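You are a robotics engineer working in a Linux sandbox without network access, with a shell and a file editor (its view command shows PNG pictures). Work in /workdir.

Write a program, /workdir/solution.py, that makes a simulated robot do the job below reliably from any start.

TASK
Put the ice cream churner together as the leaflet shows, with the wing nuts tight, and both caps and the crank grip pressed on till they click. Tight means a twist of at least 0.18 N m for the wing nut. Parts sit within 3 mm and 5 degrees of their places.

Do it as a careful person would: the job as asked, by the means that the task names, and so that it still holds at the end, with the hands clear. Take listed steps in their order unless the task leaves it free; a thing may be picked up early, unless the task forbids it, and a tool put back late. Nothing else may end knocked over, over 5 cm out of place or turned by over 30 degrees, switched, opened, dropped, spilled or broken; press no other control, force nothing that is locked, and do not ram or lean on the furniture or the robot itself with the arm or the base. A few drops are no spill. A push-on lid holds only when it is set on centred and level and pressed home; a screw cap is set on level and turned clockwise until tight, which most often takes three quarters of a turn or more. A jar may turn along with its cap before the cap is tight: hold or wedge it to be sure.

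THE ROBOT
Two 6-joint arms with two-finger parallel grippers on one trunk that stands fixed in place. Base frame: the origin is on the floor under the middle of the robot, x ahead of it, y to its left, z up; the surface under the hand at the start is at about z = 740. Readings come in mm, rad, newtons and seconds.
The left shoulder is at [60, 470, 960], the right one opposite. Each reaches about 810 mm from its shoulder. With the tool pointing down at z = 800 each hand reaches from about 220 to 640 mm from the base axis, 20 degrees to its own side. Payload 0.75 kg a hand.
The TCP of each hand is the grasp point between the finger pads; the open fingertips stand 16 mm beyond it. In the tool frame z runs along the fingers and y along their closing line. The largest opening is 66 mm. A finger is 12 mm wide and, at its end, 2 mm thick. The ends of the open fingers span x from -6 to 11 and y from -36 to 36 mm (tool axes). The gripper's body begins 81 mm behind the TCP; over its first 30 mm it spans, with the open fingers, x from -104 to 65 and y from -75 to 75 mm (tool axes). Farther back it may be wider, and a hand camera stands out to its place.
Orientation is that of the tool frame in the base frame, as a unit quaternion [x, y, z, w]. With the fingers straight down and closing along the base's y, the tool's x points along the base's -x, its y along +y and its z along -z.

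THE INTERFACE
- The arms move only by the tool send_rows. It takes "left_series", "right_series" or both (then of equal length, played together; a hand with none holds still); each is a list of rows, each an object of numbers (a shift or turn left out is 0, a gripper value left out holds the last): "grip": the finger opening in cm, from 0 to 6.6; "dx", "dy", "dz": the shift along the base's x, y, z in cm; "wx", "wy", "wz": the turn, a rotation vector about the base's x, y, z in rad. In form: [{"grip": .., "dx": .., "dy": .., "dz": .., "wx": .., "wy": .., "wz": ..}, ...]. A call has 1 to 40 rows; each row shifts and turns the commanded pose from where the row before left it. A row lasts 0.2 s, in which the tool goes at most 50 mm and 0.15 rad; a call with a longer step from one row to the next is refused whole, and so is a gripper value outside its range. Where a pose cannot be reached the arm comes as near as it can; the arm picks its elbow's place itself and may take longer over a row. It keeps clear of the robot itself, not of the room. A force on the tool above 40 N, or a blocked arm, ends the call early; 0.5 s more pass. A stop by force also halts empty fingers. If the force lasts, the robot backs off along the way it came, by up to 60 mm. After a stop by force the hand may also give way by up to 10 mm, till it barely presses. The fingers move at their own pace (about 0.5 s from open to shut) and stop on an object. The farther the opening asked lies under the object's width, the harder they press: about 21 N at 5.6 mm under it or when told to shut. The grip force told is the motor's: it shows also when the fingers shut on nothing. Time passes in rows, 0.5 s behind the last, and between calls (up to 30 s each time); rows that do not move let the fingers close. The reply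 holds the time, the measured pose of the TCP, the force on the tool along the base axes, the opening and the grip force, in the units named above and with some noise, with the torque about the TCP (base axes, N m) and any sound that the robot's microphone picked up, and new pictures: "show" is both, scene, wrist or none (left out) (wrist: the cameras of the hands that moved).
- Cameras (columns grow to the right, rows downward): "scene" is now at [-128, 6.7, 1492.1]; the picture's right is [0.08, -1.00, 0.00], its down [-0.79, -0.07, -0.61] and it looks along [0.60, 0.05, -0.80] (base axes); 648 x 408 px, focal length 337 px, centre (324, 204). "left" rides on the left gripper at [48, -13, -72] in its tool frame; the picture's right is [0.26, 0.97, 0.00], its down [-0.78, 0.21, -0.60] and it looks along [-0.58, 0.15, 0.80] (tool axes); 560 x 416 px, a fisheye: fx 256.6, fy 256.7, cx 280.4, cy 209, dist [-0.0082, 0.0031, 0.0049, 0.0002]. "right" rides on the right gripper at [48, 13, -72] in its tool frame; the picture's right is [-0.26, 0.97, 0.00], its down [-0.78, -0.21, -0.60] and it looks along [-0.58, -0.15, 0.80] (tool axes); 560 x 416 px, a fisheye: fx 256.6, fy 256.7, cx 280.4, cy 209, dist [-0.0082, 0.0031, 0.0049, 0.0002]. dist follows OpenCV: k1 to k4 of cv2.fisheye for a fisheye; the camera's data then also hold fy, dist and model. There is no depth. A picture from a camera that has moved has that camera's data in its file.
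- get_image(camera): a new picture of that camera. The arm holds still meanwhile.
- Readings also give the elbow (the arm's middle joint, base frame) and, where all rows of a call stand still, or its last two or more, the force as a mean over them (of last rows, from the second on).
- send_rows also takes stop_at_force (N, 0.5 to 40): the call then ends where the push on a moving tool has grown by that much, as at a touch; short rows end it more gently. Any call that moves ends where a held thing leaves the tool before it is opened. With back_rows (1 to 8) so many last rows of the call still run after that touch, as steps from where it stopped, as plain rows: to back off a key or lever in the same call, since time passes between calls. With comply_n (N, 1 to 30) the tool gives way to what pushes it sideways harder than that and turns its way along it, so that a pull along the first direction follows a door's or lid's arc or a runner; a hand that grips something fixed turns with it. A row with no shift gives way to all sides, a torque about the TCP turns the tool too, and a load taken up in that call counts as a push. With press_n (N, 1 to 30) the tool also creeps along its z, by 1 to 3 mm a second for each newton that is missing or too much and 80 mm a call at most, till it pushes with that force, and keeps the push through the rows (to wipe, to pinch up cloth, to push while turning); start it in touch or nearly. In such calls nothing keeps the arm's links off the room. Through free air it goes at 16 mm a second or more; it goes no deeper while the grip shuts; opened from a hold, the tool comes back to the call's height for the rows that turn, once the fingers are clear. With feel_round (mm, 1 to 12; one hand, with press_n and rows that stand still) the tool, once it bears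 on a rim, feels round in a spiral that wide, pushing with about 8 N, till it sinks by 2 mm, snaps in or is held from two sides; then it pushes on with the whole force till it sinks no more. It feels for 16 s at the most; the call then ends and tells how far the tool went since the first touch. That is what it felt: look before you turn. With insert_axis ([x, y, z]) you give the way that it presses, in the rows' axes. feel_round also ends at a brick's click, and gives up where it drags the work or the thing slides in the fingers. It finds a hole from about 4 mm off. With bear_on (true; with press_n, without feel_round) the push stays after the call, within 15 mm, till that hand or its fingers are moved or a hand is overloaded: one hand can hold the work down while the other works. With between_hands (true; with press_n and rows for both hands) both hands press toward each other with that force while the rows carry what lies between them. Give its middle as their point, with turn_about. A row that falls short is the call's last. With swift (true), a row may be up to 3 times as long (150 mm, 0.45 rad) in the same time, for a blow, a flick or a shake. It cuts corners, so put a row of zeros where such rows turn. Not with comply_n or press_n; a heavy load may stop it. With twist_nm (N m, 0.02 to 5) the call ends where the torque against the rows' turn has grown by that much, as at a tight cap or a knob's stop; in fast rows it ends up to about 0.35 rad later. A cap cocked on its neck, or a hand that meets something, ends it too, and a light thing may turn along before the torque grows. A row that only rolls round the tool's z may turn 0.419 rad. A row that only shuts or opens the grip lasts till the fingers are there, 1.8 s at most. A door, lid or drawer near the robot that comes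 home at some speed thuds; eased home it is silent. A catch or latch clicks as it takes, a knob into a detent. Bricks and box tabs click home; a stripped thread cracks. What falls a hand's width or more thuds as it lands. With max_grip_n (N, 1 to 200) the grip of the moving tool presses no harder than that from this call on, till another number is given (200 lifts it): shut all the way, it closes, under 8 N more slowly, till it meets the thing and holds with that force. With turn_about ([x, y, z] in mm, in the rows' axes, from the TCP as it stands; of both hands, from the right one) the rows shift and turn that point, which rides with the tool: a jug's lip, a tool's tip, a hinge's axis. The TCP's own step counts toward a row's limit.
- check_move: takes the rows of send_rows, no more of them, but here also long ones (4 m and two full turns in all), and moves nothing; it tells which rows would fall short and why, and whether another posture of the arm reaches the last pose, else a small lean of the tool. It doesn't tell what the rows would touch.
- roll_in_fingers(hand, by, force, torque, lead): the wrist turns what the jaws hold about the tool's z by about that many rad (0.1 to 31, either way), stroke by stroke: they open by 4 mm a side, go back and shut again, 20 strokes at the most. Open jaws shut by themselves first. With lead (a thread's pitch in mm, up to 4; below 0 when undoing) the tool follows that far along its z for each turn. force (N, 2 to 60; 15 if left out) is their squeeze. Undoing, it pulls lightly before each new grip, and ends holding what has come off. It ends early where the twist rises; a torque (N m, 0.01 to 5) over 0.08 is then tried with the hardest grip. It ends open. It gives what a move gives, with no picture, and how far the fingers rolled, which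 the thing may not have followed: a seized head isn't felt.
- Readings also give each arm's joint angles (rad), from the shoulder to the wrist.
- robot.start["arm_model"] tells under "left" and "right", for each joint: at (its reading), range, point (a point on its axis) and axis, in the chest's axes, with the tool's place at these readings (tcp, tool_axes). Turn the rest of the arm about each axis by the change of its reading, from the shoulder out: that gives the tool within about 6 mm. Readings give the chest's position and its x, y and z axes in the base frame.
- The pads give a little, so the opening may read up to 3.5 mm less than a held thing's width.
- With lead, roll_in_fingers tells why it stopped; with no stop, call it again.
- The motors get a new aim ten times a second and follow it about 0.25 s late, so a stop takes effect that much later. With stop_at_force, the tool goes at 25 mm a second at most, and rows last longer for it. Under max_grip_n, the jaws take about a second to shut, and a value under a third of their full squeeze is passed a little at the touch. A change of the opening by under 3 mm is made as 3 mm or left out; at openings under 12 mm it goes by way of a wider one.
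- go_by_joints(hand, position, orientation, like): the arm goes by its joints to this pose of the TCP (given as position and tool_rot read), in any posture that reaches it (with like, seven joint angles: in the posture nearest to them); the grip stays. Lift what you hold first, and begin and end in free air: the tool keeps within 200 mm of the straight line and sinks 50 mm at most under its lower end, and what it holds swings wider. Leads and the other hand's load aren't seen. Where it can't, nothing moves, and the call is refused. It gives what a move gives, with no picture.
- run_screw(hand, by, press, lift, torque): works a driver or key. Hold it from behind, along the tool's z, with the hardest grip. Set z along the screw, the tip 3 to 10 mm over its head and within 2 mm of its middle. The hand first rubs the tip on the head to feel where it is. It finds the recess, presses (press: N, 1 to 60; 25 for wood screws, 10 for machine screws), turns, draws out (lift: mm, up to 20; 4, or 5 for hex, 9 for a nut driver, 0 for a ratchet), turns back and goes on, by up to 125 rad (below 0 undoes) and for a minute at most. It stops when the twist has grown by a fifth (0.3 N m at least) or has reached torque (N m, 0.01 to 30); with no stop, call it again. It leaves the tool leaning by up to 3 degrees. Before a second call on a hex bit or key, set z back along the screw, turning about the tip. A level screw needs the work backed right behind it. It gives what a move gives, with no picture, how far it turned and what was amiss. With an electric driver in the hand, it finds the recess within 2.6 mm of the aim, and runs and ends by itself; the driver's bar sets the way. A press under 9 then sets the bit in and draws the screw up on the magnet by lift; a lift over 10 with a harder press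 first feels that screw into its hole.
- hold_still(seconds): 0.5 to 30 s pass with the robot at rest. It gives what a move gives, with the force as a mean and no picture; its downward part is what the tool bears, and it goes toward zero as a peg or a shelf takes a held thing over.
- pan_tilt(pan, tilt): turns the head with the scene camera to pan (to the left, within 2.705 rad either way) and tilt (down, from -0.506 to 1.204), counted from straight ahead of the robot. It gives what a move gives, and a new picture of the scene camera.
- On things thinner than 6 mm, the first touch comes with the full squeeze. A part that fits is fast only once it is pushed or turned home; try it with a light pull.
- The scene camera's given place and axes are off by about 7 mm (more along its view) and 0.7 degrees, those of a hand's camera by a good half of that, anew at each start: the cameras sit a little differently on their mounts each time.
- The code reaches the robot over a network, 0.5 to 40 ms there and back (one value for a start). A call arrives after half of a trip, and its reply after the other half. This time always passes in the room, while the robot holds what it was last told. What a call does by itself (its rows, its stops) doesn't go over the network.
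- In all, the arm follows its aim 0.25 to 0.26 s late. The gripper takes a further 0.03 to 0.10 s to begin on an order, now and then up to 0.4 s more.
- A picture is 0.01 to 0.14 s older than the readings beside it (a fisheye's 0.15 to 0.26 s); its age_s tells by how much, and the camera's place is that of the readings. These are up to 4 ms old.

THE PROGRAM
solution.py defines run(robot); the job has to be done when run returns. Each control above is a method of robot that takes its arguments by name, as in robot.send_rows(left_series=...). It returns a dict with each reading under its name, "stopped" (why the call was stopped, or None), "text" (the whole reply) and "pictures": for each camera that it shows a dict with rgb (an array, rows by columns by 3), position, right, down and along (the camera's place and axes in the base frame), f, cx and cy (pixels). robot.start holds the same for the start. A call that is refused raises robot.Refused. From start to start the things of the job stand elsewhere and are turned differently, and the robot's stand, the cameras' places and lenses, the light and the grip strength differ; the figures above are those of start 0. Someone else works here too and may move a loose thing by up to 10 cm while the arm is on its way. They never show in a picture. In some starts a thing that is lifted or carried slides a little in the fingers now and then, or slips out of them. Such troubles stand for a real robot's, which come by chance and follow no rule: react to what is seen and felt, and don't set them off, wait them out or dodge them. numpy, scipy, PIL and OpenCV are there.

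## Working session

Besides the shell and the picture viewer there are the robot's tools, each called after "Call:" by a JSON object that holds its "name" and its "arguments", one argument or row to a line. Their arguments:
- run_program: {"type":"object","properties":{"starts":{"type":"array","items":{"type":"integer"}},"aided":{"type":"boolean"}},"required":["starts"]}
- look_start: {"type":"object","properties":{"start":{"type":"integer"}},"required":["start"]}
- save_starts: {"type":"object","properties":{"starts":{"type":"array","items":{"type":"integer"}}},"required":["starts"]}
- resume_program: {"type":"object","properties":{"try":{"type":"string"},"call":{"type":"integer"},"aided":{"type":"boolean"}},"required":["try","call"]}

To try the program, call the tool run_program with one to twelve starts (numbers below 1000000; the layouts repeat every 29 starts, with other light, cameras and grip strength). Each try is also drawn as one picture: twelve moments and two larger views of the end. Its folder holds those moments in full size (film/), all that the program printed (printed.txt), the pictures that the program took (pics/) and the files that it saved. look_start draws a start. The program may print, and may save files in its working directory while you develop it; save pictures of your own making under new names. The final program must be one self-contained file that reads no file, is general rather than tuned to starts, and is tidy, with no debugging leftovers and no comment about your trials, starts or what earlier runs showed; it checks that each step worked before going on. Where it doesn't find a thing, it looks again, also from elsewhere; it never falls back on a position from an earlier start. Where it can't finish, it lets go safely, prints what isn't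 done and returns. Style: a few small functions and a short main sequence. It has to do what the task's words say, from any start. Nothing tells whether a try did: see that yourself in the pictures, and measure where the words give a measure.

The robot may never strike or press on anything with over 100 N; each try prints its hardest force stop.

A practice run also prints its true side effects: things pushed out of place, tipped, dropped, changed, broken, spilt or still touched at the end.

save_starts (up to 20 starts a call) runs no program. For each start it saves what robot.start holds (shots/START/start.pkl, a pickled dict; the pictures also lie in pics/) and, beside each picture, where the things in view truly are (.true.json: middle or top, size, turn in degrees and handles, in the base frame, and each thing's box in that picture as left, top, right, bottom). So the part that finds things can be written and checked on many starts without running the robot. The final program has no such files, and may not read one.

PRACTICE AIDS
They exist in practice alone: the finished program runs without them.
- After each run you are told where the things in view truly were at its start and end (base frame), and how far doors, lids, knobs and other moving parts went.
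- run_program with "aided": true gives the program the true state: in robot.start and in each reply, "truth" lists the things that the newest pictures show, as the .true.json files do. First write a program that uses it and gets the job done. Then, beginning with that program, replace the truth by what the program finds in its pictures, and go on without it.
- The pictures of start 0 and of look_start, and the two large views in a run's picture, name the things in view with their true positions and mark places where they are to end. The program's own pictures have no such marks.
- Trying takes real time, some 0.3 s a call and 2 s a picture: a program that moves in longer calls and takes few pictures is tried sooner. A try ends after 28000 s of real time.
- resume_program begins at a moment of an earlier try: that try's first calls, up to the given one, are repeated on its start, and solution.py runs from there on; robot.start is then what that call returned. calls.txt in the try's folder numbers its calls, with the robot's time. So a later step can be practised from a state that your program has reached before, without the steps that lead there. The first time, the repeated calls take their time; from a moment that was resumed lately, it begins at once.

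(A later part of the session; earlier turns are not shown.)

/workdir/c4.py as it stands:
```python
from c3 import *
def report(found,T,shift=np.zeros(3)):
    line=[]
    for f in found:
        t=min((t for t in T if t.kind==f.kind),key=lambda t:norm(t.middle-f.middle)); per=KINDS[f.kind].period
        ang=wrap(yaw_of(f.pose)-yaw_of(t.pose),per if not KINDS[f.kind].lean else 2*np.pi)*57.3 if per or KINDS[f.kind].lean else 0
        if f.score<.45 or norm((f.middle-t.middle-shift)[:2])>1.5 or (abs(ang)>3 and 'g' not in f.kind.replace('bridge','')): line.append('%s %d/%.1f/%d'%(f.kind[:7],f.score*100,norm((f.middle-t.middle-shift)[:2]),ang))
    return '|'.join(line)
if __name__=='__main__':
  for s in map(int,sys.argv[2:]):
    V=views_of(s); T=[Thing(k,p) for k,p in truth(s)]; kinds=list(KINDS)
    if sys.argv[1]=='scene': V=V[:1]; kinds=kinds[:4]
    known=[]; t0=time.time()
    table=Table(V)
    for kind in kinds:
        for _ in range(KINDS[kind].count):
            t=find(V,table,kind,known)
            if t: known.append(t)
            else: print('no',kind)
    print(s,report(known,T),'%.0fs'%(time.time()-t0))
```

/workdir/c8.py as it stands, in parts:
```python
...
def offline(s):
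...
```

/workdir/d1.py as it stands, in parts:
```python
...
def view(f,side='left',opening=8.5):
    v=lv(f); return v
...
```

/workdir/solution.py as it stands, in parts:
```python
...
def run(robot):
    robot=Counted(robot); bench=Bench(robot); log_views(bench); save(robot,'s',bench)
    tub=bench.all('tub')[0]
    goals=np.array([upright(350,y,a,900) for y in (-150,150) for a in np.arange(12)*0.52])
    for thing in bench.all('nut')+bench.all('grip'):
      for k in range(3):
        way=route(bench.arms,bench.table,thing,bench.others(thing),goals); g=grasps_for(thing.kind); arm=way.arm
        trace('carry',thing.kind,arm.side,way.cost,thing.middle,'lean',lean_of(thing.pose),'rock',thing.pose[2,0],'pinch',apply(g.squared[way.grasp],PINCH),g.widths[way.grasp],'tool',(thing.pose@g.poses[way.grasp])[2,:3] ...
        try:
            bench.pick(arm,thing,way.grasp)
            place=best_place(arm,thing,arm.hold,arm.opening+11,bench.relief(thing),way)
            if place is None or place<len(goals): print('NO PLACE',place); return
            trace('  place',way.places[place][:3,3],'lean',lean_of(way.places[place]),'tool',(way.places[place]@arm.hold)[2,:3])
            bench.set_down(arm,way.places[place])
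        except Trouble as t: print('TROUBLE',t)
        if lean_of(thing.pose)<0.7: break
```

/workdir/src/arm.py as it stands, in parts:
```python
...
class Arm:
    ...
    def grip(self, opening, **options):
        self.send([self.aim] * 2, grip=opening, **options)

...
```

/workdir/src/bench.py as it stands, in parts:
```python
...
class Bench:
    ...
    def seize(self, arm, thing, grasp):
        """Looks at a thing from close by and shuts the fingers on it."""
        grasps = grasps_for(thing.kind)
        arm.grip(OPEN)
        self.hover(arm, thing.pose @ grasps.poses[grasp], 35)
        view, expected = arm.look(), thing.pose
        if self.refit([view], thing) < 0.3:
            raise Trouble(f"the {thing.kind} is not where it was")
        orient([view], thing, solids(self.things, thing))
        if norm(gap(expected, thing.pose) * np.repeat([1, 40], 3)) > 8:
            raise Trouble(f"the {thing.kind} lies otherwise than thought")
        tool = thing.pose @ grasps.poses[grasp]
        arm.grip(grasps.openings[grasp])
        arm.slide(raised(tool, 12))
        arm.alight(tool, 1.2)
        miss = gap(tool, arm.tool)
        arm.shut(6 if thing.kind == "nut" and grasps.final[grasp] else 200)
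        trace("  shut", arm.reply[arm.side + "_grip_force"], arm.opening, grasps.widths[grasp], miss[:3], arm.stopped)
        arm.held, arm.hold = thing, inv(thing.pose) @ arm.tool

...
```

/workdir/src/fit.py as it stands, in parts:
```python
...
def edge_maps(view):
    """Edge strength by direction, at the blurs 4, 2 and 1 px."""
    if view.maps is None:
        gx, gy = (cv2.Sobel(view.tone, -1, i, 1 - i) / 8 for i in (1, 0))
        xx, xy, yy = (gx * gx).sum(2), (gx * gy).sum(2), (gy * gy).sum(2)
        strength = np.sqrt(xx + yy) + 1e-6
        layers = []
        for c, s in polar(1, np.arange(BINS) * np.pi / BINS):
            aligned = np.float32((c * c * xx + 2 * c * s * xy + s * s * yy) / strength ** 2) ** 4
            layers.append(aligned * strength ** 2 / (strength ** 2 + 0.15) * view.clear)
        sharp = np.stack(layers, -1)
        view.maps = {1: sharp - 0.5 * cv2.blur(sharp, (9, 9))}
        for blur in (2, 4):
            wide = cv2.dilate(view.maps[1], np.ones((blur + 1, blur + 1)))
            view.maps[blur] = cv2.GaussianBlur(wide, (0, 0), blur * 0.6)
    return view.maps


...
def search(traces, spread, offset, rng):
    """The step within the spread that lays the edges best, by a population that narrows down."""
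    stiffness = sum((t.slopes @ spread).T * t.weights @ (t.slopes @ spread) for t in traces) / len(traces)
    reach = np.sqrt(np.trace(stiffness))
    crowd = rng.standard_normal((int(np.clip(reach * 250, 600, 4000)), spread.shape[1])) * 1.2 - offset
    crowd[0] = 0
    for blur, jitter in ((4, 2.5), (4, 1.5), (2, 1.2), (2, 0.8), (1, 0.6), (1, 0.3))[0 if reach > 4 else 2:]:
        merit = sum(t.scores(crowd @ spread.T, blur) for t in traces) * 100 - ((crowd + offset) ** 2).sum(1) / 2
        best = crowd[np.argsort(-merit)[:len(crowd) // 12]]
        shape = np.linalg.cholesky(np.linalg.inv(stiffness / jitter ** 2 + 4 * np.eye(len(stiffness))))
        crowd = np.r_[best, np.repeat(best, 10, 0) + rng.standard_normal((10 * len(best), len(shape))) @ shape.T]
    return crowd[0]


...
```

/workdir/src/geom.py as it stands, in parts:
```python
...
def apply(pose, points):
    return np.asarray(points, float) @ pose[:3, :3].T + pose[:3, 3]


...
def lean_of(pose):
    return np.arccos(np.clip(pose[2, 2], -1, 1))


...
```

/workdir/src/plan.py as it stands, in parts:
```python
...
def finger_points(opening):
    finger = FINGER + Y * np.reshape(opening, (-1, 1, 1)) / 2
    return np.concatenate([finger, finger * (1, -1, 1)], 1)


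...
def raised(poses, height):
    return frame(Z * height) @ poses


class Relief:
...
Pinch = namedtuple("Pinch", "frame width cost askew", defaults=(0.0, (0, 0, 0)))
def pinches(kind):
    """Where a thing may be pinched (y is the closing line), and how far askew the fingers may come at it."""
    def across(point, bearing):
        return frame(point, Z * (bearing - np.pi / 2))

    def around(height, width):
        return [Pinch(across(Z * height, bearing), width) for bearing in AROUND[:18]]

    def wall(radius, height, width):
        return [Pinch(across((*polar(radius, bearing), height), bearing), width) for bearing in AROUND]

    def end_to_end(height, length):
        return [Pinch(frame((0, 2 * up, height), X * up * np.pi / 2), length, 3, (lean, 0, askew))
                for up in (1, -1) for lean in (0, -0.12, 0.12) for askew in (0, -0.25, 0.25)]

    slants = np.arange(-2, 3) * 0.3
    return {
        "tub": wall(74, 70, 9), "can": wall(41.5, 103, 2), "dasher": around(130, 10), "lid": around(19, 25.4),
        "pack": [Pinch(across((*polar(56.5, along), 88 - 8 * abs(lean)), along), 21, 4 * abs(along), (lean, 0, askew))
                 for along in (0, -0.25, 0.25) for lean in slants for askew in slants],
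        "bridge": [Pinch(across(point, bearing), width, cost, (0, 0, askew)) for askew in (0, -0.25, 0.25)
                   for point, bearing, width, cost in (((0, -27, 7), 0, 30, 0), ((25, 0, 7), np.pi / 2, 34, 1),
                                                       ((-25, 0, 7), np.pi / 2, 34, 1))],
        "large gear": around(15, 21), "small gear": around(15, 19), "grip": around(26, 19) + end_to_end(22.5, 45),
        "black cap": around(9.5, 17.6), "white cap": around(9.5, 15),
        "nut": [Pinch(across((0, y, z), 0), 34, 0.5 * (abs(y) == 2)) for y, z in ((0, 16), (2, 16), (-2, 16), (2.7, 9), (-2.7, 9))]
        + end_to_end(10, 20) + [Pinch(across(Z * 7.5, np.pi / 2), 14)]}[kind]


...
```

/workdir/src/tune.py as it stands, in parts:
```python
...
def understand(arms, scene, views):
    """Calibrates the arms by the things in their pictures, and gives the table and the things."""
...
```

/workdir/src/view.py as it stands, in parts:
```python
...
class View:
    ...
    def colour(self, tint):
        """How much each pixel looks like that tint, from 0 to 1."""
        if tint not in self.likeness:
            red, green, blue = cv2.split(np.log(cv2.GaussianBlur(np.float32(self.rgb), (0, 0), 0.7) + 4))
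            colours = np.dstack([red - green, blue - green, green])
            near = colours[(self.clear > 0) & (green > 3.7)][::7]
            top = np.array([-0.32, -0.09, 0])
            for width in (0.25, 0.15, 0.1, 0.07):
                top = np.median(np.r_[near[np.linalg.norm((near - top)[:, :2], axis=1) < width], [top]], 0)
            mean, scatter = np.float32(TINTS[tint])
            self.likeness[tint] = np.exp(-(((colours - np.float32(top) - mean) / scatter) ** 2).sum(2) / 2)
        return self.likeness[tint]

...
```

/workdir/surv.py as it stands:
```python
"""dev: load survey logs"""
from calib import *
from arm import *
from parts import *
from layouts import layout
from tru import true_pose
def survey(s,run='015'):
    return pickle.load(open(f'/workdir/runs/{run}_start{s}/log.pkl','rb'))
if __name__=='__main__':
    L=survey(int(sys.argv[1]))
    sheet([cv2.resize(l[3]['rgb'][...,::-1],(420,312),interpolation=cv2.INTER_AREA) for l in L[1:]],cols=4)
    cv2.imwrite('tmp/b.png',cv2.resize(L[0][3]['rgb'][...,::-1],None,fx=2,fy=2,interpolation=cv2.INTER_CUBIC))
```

```bash
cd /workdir
python3 - <<'E'
p='src/plan.py'; s=open(p).read()
a=s.index('        "nut": [Pinch('); b=s.index('}[kind]')
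s=s[:a]+'''        "nut": [Pinch(across((0, y, 15), 0), 34) for y in (1.2, -1.2)] + [Pinch(across(Z * 7.5, np.pi / 2), 14)]
        + end_to_end(10, 20)'''+s[b:]
open(p,'w').write(s)
p='src/bench.py'; s=open(p).read()
s=s.replace('''        arm.grip(grasps.openings[grasp])
''','''        if thing.kind == "nut" and lean_of(thing.pose) > 0.7:
            tool = raised(tool, TABLE - apply(tool, finger_points(grasps.widths[grasp])[0])[:, 2].min())
        arm.grip(grasps.openings[grasp])
''')
open(p,'w').write(s)
E
sed -i "s/for thing in bench.all('nut')+bench.all('grip'):/for thing in bench.all('nut'):/" solution.py
```

```text
(no output)
```

Call:
{"name": "run_program", "arguments": {
  "starts": [0,1,2,4,6,7]
}}

```text
start 0: the simulator could not run this start; take another

start 1: the simulator could not run this start; take another

start 2: the program ran to its end; ended at 218 s after 82 calls; force stops 0; side effects: none; picture: runs/031_start2/film.png
truly, at the start (base frame, mm): churn tub middle [547.0, 116.0, 823.0], turned 19.0 degrees; cold pack middle [562.0, 582.0, 789.0], turned 172.0 degrees; cold pack middle [611.0, 423.0, 789.0], turned -52.0 degrees; cold pack middle [542.0, 318.0, 789.0], turned 104.0 degrees; cold pack middle [698.0, 319.0, 789.0], turned -98.0 degrees; churn can middle [455.0, 523.0, 797.0], turned 147.0 degrees; churn dasher middle [340.0, 195.0, 826.0], turned 167.0 degrees; churn lid middle [366.0, 335.0, 753.0], turned -100.0 degrees; churn bridge middle [592.0, -180.0, 773.0], turned 84.0 degrees; small gear middle [322.0, -21.0, 750.0], turned 109.0 degrees; large gear middle [472.0, -283.0, 754.0], turned -176.0 degrees; wing nut middle [365.0, -402.0, 746.0], turned 56.0 degrees; wing nut middle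 [355.0, -155.0, 746.0], turned -162.0 degrees; white shaft cap middle [299.0, -337.0, 748.0], turned -116.0 degrees; black axle cap middle [340.0, 92.0, 748.0], turned -74.0 degrees; wooden crank grip middle [441.0, -150.0, 749.0], turned 93.0 degrees
truly, at the end (base frame, mm): churn tub middle [547.0, 116.0, 823.0], turned 19.0 degrees; cold pack middle [562.0, 582.0, 789.0], turned 172.0 degrees; cold pack middle [611.0, 423.0, 789.0], turned -52.0 degrees; cold pack middle [542.0, 318.0, 789.0], turned 104.0 degrees; cold pack middle [698.0, 319.0, 789.0], turned -98.0 degrees; churn can middle [455.0, 523.0, 797.0], turned 147.0 degrees; churn dasher middle [340.0, 195.0, 826.0], turned 167.0 degrees; churn lid middle [366.0, 335.0, 753.0], turned -100.0 degrees; churn bridge middle [592.0, -180.0, 773.0], turned 84.0 degrees; small gear middle [322.0, -21.0, 750.0], turned 109.0 degrees; large gear middle [472.0, -283.0, 754.0], turned -176.0 degrees; wing nut middle [373.0, -398.0, 750.0], turned -1.0 degrees; wing nut middle [433.0, -466.0, 750.0], turned 17.0 degrees; white shaft cap middle [299.0, -337.0, 748.0], turned -116.0 degrees; black axle cap middle [340.0, 92.0, 748.0], turned -74.0 degrees; wooden crank grip middle [441.0, -150.0, 749.0], turned 93.0 degrees
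   votes [21. -4. -4.] -12.0 1
   votes [37. 27. 25.] 25.0 1
   votes [213. 196.] 213.0 0
saved s call 39
carry nut right 6.5 [ 362.03 -152.8   746.51] lean 1.7 rock -0.0 pinch [ 0.   1.2 15. ] 34 tool [-0.67  0.   -0.74]
  see nut 0.77 [-0.78  0.4   1.06  0.25  0.41  0.14]
  shut 6.8 33.4 34 [0.93 0.33 1.55] None
  hold 0.82 [ 0.04 -0.5  -0.32 -0.07 -0.27  1.19]
  place [ 441.74 -463.52  742.  ] lean 0.25 tool [ 0.65 -0.02 -0.76]
  hold 0.79 [-0.07 -0.05  0.52 -0.71 -0.26  0.03]
  see nut 0.73 [-1.16  1.08  0.35 -0.18  0.14  1.78]
carry nut right 6.21 [ 372.07 -400.14  745.41] lean 1.66 rock -0.0 pinch [ 0.   1.2 15. ] 34 tool [ 0.64 -0.   -0.77]
  see nut 0.74 [ 0.57 -0.52  0.7   0.21  0.95  0.79]
  shut 6.5 33.1 34 [ 0.09 -0.39  1.46] None
  hold 0.78 [-0.44 -0.25  0.73  2.24  1.98 -1.74]
  place [ 380.53 -395.85  740.  ] lean 0.0 tool [-0.85 -0.03 -0.53]
  hold 0.74 [-0.24 -1.25 -0.15 -0.96 -0.1  -0.59]
  see nut 0.75 [ 0.3   0.29  0.58 -0.09 -0.21 -0.03]

start 4: the program did not end by itself; ended at 118 s after 39 calls; force stops 0; side effects: none; picture: runs/031_start4/film.png
truly, at the start (base frame, mm): churn tub middle [487.0, -202.0, 823.0], turned -90.0 degrees; cold pack middle [677.0, 84.0, 789.0], turned 114.0 degrees; cold pack middle [488.0, 156.0, 789.0], turned 33.0 degrees; cold pack middle [512.0, 355.0, 789.0], turned 173.0 degrees; cold pack middle [547.0, 61.0, 789.0], turned 68.0 degrees; churn can middle [358.0, 71.0, 797.0], turned -54.0 degrees; churn dasher middle [679.0, -166.0, 826.0], turned -112.0 degrees; churn lid middle [340.0, -91.0, 753.0], turned -98.0 degrees; churn bridge middle [542.0, -516.0, 768.0], turned 176.0 degrees; small gear middle [312.0, -359.0, 750.0], turned 112.0 degrees; large gear middle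 [474.0, -673.0, 754.0], turned 81.0 degrees; wing nut middle [466.0, -341.0, 746.0], turned -87.0 degrees; wing nut middle [317.0, -180.0, 746.0], turned 82.0 degrees; white shaft cap middle [639.0, -522.0, 748.0], turned -155.0 degrees; black axle cap middle [527.0, -333.0, 748.0], turned -78.0 degrees; wooden crank grip middle [631.0, -286.0, 749.0], turned 170.0 degrees
truly, at the end (base frame, mm): churn tub middle [487.0, -202.0, 823.0], turned -90.0 degrees; cold pack middle [677.0, 84.0, 789.0], turned 114.0 degrees; cold pack middle [488.0, 156.0, 789.0], turned 33.0 degrees; cold pack middle [512.0, 355.0, 789.0], turned 173.0 degrees; cold pack middle [547.0, 61.0, 789.0], turned 68.0 degrees; churn can middle [358.0, 71.0, 797.0], turned -54.0 degrees; churn dasher middle [679.0, -166.0, 826.0], turned -112.0 degrees; churn lid middle [340.0, -91.0, 753.0], turned -98.0 degrees; churn bridge middle [542.0, -516.0, 768.0], turned 176.0 degrees; small gear middle [312.0, -359.0, 750.0], turned 112.0 degrees; large gear middle [474.0, -673.0, 754.0], turned 81.0 degrees; wing nut middle [466.0, -341.0, 746.0], turned -87.0 degrees; wing nut middle [317.0, -180.0, 746.0], turned 82.0 degrees; white shaft cap middle [639.0, -522.0, 748.0], turned -155.0 degrees; black axle cap middle [527.0, -333.0, 748.0], turned -78.0 degrees; wooden crank grip middle [631.0, -286.0, 749.0], turned 170.0 degrees

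start 6: the simulator could not run this start; take another

start 7: the simulator could not run this start; take another
```

```bash
cd /workdir; free -m; df -h /workdir /tmp | cat; ps aux --sort=-rss | head -8 | cut -c1-160; cat runs/031_start4/printed.txt | tail -5; ls runs | tail -8; du -sh runs; cat c8.py | head -30; cat /sys/fs/cgroup/memory.events 2>/dev/null; cat /sys/fs/cgroup/memory.max /sys/fs/cgroup/memory.peak 2>/dev/null
```

```text
               total        used        free      shared  buff/cache   available
Mem:            3984         345        3639          13         218        3639
Swap:              0           0           0
Filesystem      Size  Used Avail Use% Mounted on
/dev/vda        252G  2.4G   79G   3% /
/dev/vda        252G  2.4G   79G   3% /
USER       PID %CPU %MEM    VSZ   RSS TTY      STAT START   TIME COMMAND
root         1  0.3  0.3  65652 13400 ?        S<Ll Dec29   1:02 /process_api --firecracker-init --addr 0.0.0.0:2024 --max-ws-buffer-size 32768 --block-local-co
agent    21553  0.0  0.1   7112  4232 ?        R    01:11   0:00 ps aux --sort=-rss
agent    21555  0.0  0.0   7696  3368 ?        S    01:11   0:00 cut -c1-160
agent    21554  0.0  0.0   7696  3240 ?        S    01:11   0:00 head -8
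agent      434  0.0  0.0   5912  3104 ?        Ss   Dec29   0:00 bash /dev/fd/3
agent    21546  0.0  0.0   5912  3096 ?        S    01:11   0:00 bash /dev/fd/3
030_start2
030_start3
031_start0
031_start1
031_start2
031_start4
031_start6
031_start7
897M	runs
from c4 import *
from tune import *
import surv
def offline(s):
    arms={}
    for side in SIDES:
        a=arms[side]=Arm.__new__(Arm); a.side=side; a.mount=camera_mount(side); a.correct(np.zeros(12))
    V=[]
    for side,q,op,pic in surv.survey(s):
        v=View(pic)
        if side!='scene': mask_fingers(v,camera_mount(side),op); v.arm,v.q=arms[side],q
        V.append(v)
    return list(arms.values()),V
if __name__=='__main__':
  for s in map(int,sys.argv[1:]):
    t0=time.time(); arms,V=offline(s); table,things=understand(arms,V[0],V[1:]); T=[Thing(k,p) for k,p in truth(s)]
    a=np.array([f.middle[:2] for f in things]); b=np.array([min((t for t in T if t.kind==f.kind),key=lambda t:norm(t.middle-f.middle)).middle[:2] for f in things])
    ok=np.linalg.norm(a-b,axis=1)<15; c=b[ok].mean(0); za=(a-c)@[1,1j]; zb=(b-c)@[1,1j]; sh=(za-zb)[ok].mean(); k=((za-sh)*zb.conj())[ok].sum()/(abs(zb[ok])**2).sum()
    print(s,len(things),'shift %.1f %.1f scale %.4f rot %.2f'%(sh.real,sh.imag,abs(k),np.angle(k)*57.3),'res',np.round(abs(za-sh-k*zb),1),'%.0fs'%(time.time()-t0))
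    print('    nuts',[(round(lean_of(t.pose)*57.3),round(np.arcsin(t.pose[2,0])*57.3),round(apply(t.pose,t.shape.points)[:,2].min()-740,1)) for t in things if t.kind in('nut','bridge')])
    import devlib; devlib.Saver(open(f'tmp/w{s}.pkl','wb')).dump((arms,table,things))
    for arm in arms:
        r=np.array([gap(v.pose,arm.pose(v.q)@arm.mount) for v in V if v.arm is arm])*DEG
        print('   ',arm.offsets*57.3,arm.errors[6:]*DEG,'m',gap(camera_mount(arm.side),arm.mount)*DEG,'r %.2f %.2f'%(np.sqrt((r[:,:3]**2).mean()),np.sqrt((r[:,3:]**2).mean())))
```

```bash
cd /workdir; export OMP_NUM_THREADS=1 OPENBLAS_NUM_THREADS=1; cat > q.py <<'E'
import resource,time
from c8 import *
def mem(w): print(w,resource.getrusage(resource.RUSAGE_SELF).ru_maxrss//1024,'MB',round(time.time()-t0))
t0=time.time(); arms,V=offline(0); mem('loaded')
table,things=understand(arms,V[0],V[1:]); mem('understood')
E
python3 q.py; ls runs/031_start0 runs/031_start1 runs/031_start6; tail -3 runs/031_start0/*.txt
```

```text
loaded 172 MB 0
   votes [26.  3.  0.] -10.0 24
   votes [24. 16. 13.] 13.0 1
   votes [159. 135.] 159.0 0
understood 784 MB 54
runs/031_start0:
pics
printed.txt
solution.py

runs/031_start1:
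pics
printed.txt
solution.py

runs/031_start6:
pics
printed.txt
solution.py
```

```bash
cd /workdir; export OMP_NUM_THREADS=1 OPENBLAS_NUM_THREADS=1; python3 - <<'E'
p='src/fit.py'; s=open(p).read()
s=s.replace('''        view.maps = {1: sharp - 0.5 * cv2.blur(sharp, (9, 9))}
        for blur in (2, 4):
            wide = cv2.dilate(view.maps[1], np.ones((blur + 1, blur + 1)))
            view.maps[blur] = cv2.GaussianBlur(wide, (0, 0), blur * 0.6)
''','''        sharp = 100 * sharp - 50 * cv2.blur(sharp, (9, 9))
        view.maps = {1: np.int8(sharp)}
        for blur in (2, 4):
            wide = cv2.dilate(sharp, np.ones((blur + 1, blur + 1)))
            view.maps[blur] = np.int8(cv2.GaussianBlur(wide, (0, 0), blur * 0.6))
''')
s=s.replace('"""Edge strength by direction, at','"""Edge strength in per cent by direction, at')
s=s.replace("for t in traces) * 100 - (","for t in traces) - (")
open(p,'w').write(s)
p='src/view.py'; s=open(p).read()
s=s.replace('''            self.likeness[tint] = np.exp(-(((colours - np.float32(top) - mean) / scatter) ** 2).sum(2) / 2)
        return self.likeness[tint]''','''            distance = (((colours - np.float32(top) - mean) / scatter) ** 2).sum(2)
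            self.likeness[tint] = np.uint8(255 * np.exp(-distance / 2) + 0.5)
        return self.likeness[tint] / np.float32(255)''')
open(p,'w').write(s)
E
grep -n "scores(" src/*.py *.py | head; python3 q.py; python3 c8.py 0 1 2>&1 | grep -v votes
```

```text
src/fit.py:46:    def scores(self, steps, blur):
src/fit.py:78:        merit = sum(t.scores(crowd @ spread.T, blur) for t in traces) - ((crowd + offset) ** 2).sum(1) / 2
loaded 172 MB 0
   votes [27.  4. -1.] -13.0 23
   votes [23. 15. 14.] 14.0 1
   votes [165. 139.] 165.0 0
understood 373 MB 49
Traceback (most recent call last):
  File "/workdir/c8.py", line 17, in <module>
    a=np.array([f.middle[:2] for f in things]); b=np.array([min((t for t in T if t.kind==f.kind),key=lambda t:norm(t.middle-f.middle)).middle[:2] for f in things])
                                                            ~~~^^^^^^^^^^^^^^^^^^^^^^^^^^^^^^^^^^^^^^^^^^^^^^^^^^^^^^^^^^^^^^^^^^^^^^^
ValueError: min() iterable argument is empty
```

```bash
cd /workdir; grep -hE "carry|hold|shut|see|sink|churner" runs/018_start5/printed.txt runs/021_start5/printed.txt | cut -c1-110 | head -120
```

```text
  see tub 0.57 [ 0.98 -0.7   0.64 -0.16 -0.08  0.05]
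  shut 7.5 9 [ 0.79  0.53 -1.28] None
  see tub 0.56 [ 2.46  1.08  0.49 -0.12 -0.06  1.93]
carry pack left 0.21 [464.14 278.33 789.5 ]
  see pack 0.71 [-0.08 -0.68 -0.21 -0.1  -0.01  0.24]
  shut 21.4 21 [-0.39 -0.52 -0.23] None
  hold 0.73 [-0.21 -0.44  0.48 -0.56 -0.07  0.15]
  hold 0.72 [-0.1   0.04  0.04 -0.03  0.06  0.01]
  hold 0.78 [ 0.36  0.09  0.06  0.14 -0.22 -0.09]
  see tub 0.69 [-0.85 -0.28  0.16 -0.04 -0.03 -0.14]
  hold 0.76 [-0.1   0.13 -0.08  0.09  0.05  0.01]
  hold 0.56 [ 4.97 -4.59  4.12 -2.62 -3.06 -0.11]
  see pack 0.72 [-1.68 -1.55  2.75 -0.07  0.03  0.18]
carry pack left 0.21 [509.28 515.82 789.5 ]
  see pack 0.71 [ 0.19  0.95 -0.86 -0.02  0.08 -0.34]
  shut 21.4 21 [0.77 0.07 1.55] None
  hold 0.67 [ 0.53 -0.44 -0.28 -0.33 -0.16 -0.1 ]
  hold 0.69 [ 0.19  0.03  0.18  0.02 -0.06  0.23]
  hold 0.65 [-0.11  0.09  0.07  0.05  0.04 -0.01]
  see tub 0.65 [-0.03  0.87 -0.38  0.04 -0.02 -0.05]
  hold 0.67 [-0.02  0.05 -0.16  0.05  0.05 -0.01]
  hold 0.72 [-0.86  1.1  -0.28  0.66  0.44 -0.24]
  see pack 0.67 [ 0.62 -1.16  2.19  0.01  0.01  0.05]
carry pack left 0.26 [551.99 397.64 789.5 ]
  see pack 0.68 [ 0.51  0.42 -0.58  0.06  0.07 -0.56]
  shut 21.4 21 [-0.4  -0.73  0.71] None
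  hold 0.66 [ 0.02 -0.31 -0.06 -0.51  0.1  -0.16]
  hold 0.69 [ 0.27  0.06  0.    0.07 -0.02 -0.21]
  hold 0.64 [ 0.06 -0.31 -0.21 -0.14 -0.01 -0.09]
  see tub 0.63 [-0.46 -0.31  0.08  0.01  0.03  0.08]
  hold 0.68 [-0.02  0.14  0.04  0.05 -0.06  0.09]
  hold 0.62 [-0.21 -0.46 -0.26 -0.26  0.24 -0.23]
  see pack 0.7 [ 0.67 -1.02  2.48  0.06  0.06 -0.32]
carry pack left 0.27 [356.91 564.13 789.5 ]
  see pack 0.7 [ 0.82  1.22 -0.31  0.08  0.07 -0.17]
  shut 21.4 21 [ 0.11 -0.67  0.45] None
  hold 0.66 [-0.32 -0.45  0.71  0.47  0.54  1.07]
  hold 0.72 [-0.06 -0.24 -0.03 -0.13  0.02  0.05]
  see tub 0.7 [-0.11  0.52 -0.05  0.05  0.02  0.05]
  hold 0.74 [ 0.23  0.11 -0.04  0.08 -0.16  0.02]
  hold 0.61 [-0.92  1.84  0.99  1.12  0.57 -0.02]
  see pack 0.71 [ 0.72 -1.14  2.89  0.09  0.01 -0.48]
carry can left 0.22 [391.25 442.88 797.5 ]
  see can 0.66 [ 0.76  0.55  0.26 -0.02  0.03 -0.  ]
  shut 2.0 2 [ 0.97  0.17 -1.39] None
  hold 0.56 [ 1.03 -0.82 -1.45 -0.31  0.17  0.83]
  hold 0.78 [-0.58  1.09  1.17  0.23  0.19  1.07]
  hold 0.77 [ 0.17 -0.18  0.05 -0.11 -0.08 -0.08]
  see tub 0.58 [-0.16 -0.8   0.45 -0.02  0.02 -0.22]
  hold 0.75 [-0.12  0.15 -0.18  0.12  0.05  0.48]
  hold 0.7 [ 0.34  0.1   0.09  0.05 -0.19 -0.58]
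  see can 0.53 [ 0.09 -1.63  1.62 -0.08  0.05  0.  ]
carry dasher left 0.31 [242.21 292.49 826.  ]
  see dasher 0.67 [-0.36 -0.41  0.31 -0.   -0.08  0.27]
  shut 8.5 10 [ 0.31  0.1  -0.92] None
  hold 0.69 [ 1.31  1.5   0.37  0.27 -0.61 -0.12]
  hold 0.64 [-0.27 -0.12 -0.09 -0.1   0.1   0.16]
  hold 0.66 [-0.08 -0.06  0.02 -0.01  0.04  0.03]
  see can 0.59 [ 1.28  1.41 -0.54  0.01 -0.03  0.  ]
  hold 0.62 [ 0.08 -0.05  0.01 -0.08 -0.07  0.  ]
  hold 0.63 [-0.09 -0.07 -0.24  0.02  0.11  0.2 ]
  sink 104 0 [ -1.48   0.57 103.29] None [-0.7, 0.4, -1.0]
  sink -2 0 [ 0.88 -2.23  0.73] None [0.9, -1.3, 1.5]
  hold 0.52 [-0.61  0.97  0.27  0.45  0.27  0.1 ]
  see dasher 0.58 [ 0.64 -1.56  0.17  0.05  0.01  0.33]
carry lid left 0.44 [236.37 473.21 753.  ]
  see lid 0.73 [ 1.44  0.43 -0.17  0.01  0.   -0.  ]
  shut 24.5 25.4 [0.97 0.32 0.03] None
  hold 0.72 [ 0.24  0.45 -0.14  0.18  0.07  0.61]
  hold 0.72 [-0.01 -0.04  0.06 -0.02  0.11 -0.54]
  hold 0.74 [-0.    0.02  0.04 -0.05 -0.08  0.45]
  see can 0.6 [-0.22 -0.3   0.12 -0.02 -0.06  0.  ]
  hold 0.74 [-0.   -0.   -0.05 -0.12  0.19  0.1 ]
  hold 0.73 [ 0.02 -0.01 -0.05  0.15 -0.12 -0.37]
  sink 60 0 [-0.29  1.02 59.88] None [0.0, 2.0, -1.2]
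  sink 29 0 [-0.56  0.36 29.65] None [0.6, -0.9, -1.7]
  sink 1 0 [-0.36 -0.12  3.56] None [1.9, -2.3, 0.5]
  sink 1 1.5 [-0.32 -0.69  1.08] None [1.6, -1.7, 2.0]
  sink -2 0 [-1.01 -0.69  1.13] None [-0.3, 1.7, -1.2]
  hold 0.65 [ 0.03  0.04 -0.19 -0.09  0.58 -0.37]
  see lid 0.67 [-0.75 -0.49  1.35 -0.01  0.06 -0.  ]
carry bridge right 0.33 [ 469.14 -153.21  772.78]
  see bridge 0.79 [ 0.49 -0.1  -0.07 -0.    0.15 -0.01]
  shut 29.6 30 [0.22 0.18 1.05] None
  hold 0.69 [ 0.06  0.21 -0.17  0.06 -0.11  0.23]
  hold 0.69 [-0.04 -0.09  0.14  0.01 -0.03  0.02]
  see tub 0.54 [ 0.47  0.67 -0.36  0.02 -0.01  0.28]
  hold 0.71 [ 0.08 -0.02  0.04 -0.05  0.    0.02]
  hold 0.71 [-0.    0.02 -0.01  0.06  0.01 -0.02]
  sink 31 0 [ 0.24 -1.08 30.97] None [-0.5, -0.8, -1.5]
  sink 10 0 [-0.3  -0.68 11.08] None [-4.3, -9.6, -3.8]
  sink 1 0 [-0.4  -0.77  3.17] None [-5.3, -11.2, -3.6]
  sink -2 0 [-0.12 -0.47 -0.55] None [-3.8, -10.5, -3.7]
  hold 0.72 [-0.02  0.03  0.36  0.58  0.14  0.03]
  see bridge 0.74 [-0.45 -0.03 -1.1   5.35  1.7   0.06]
```

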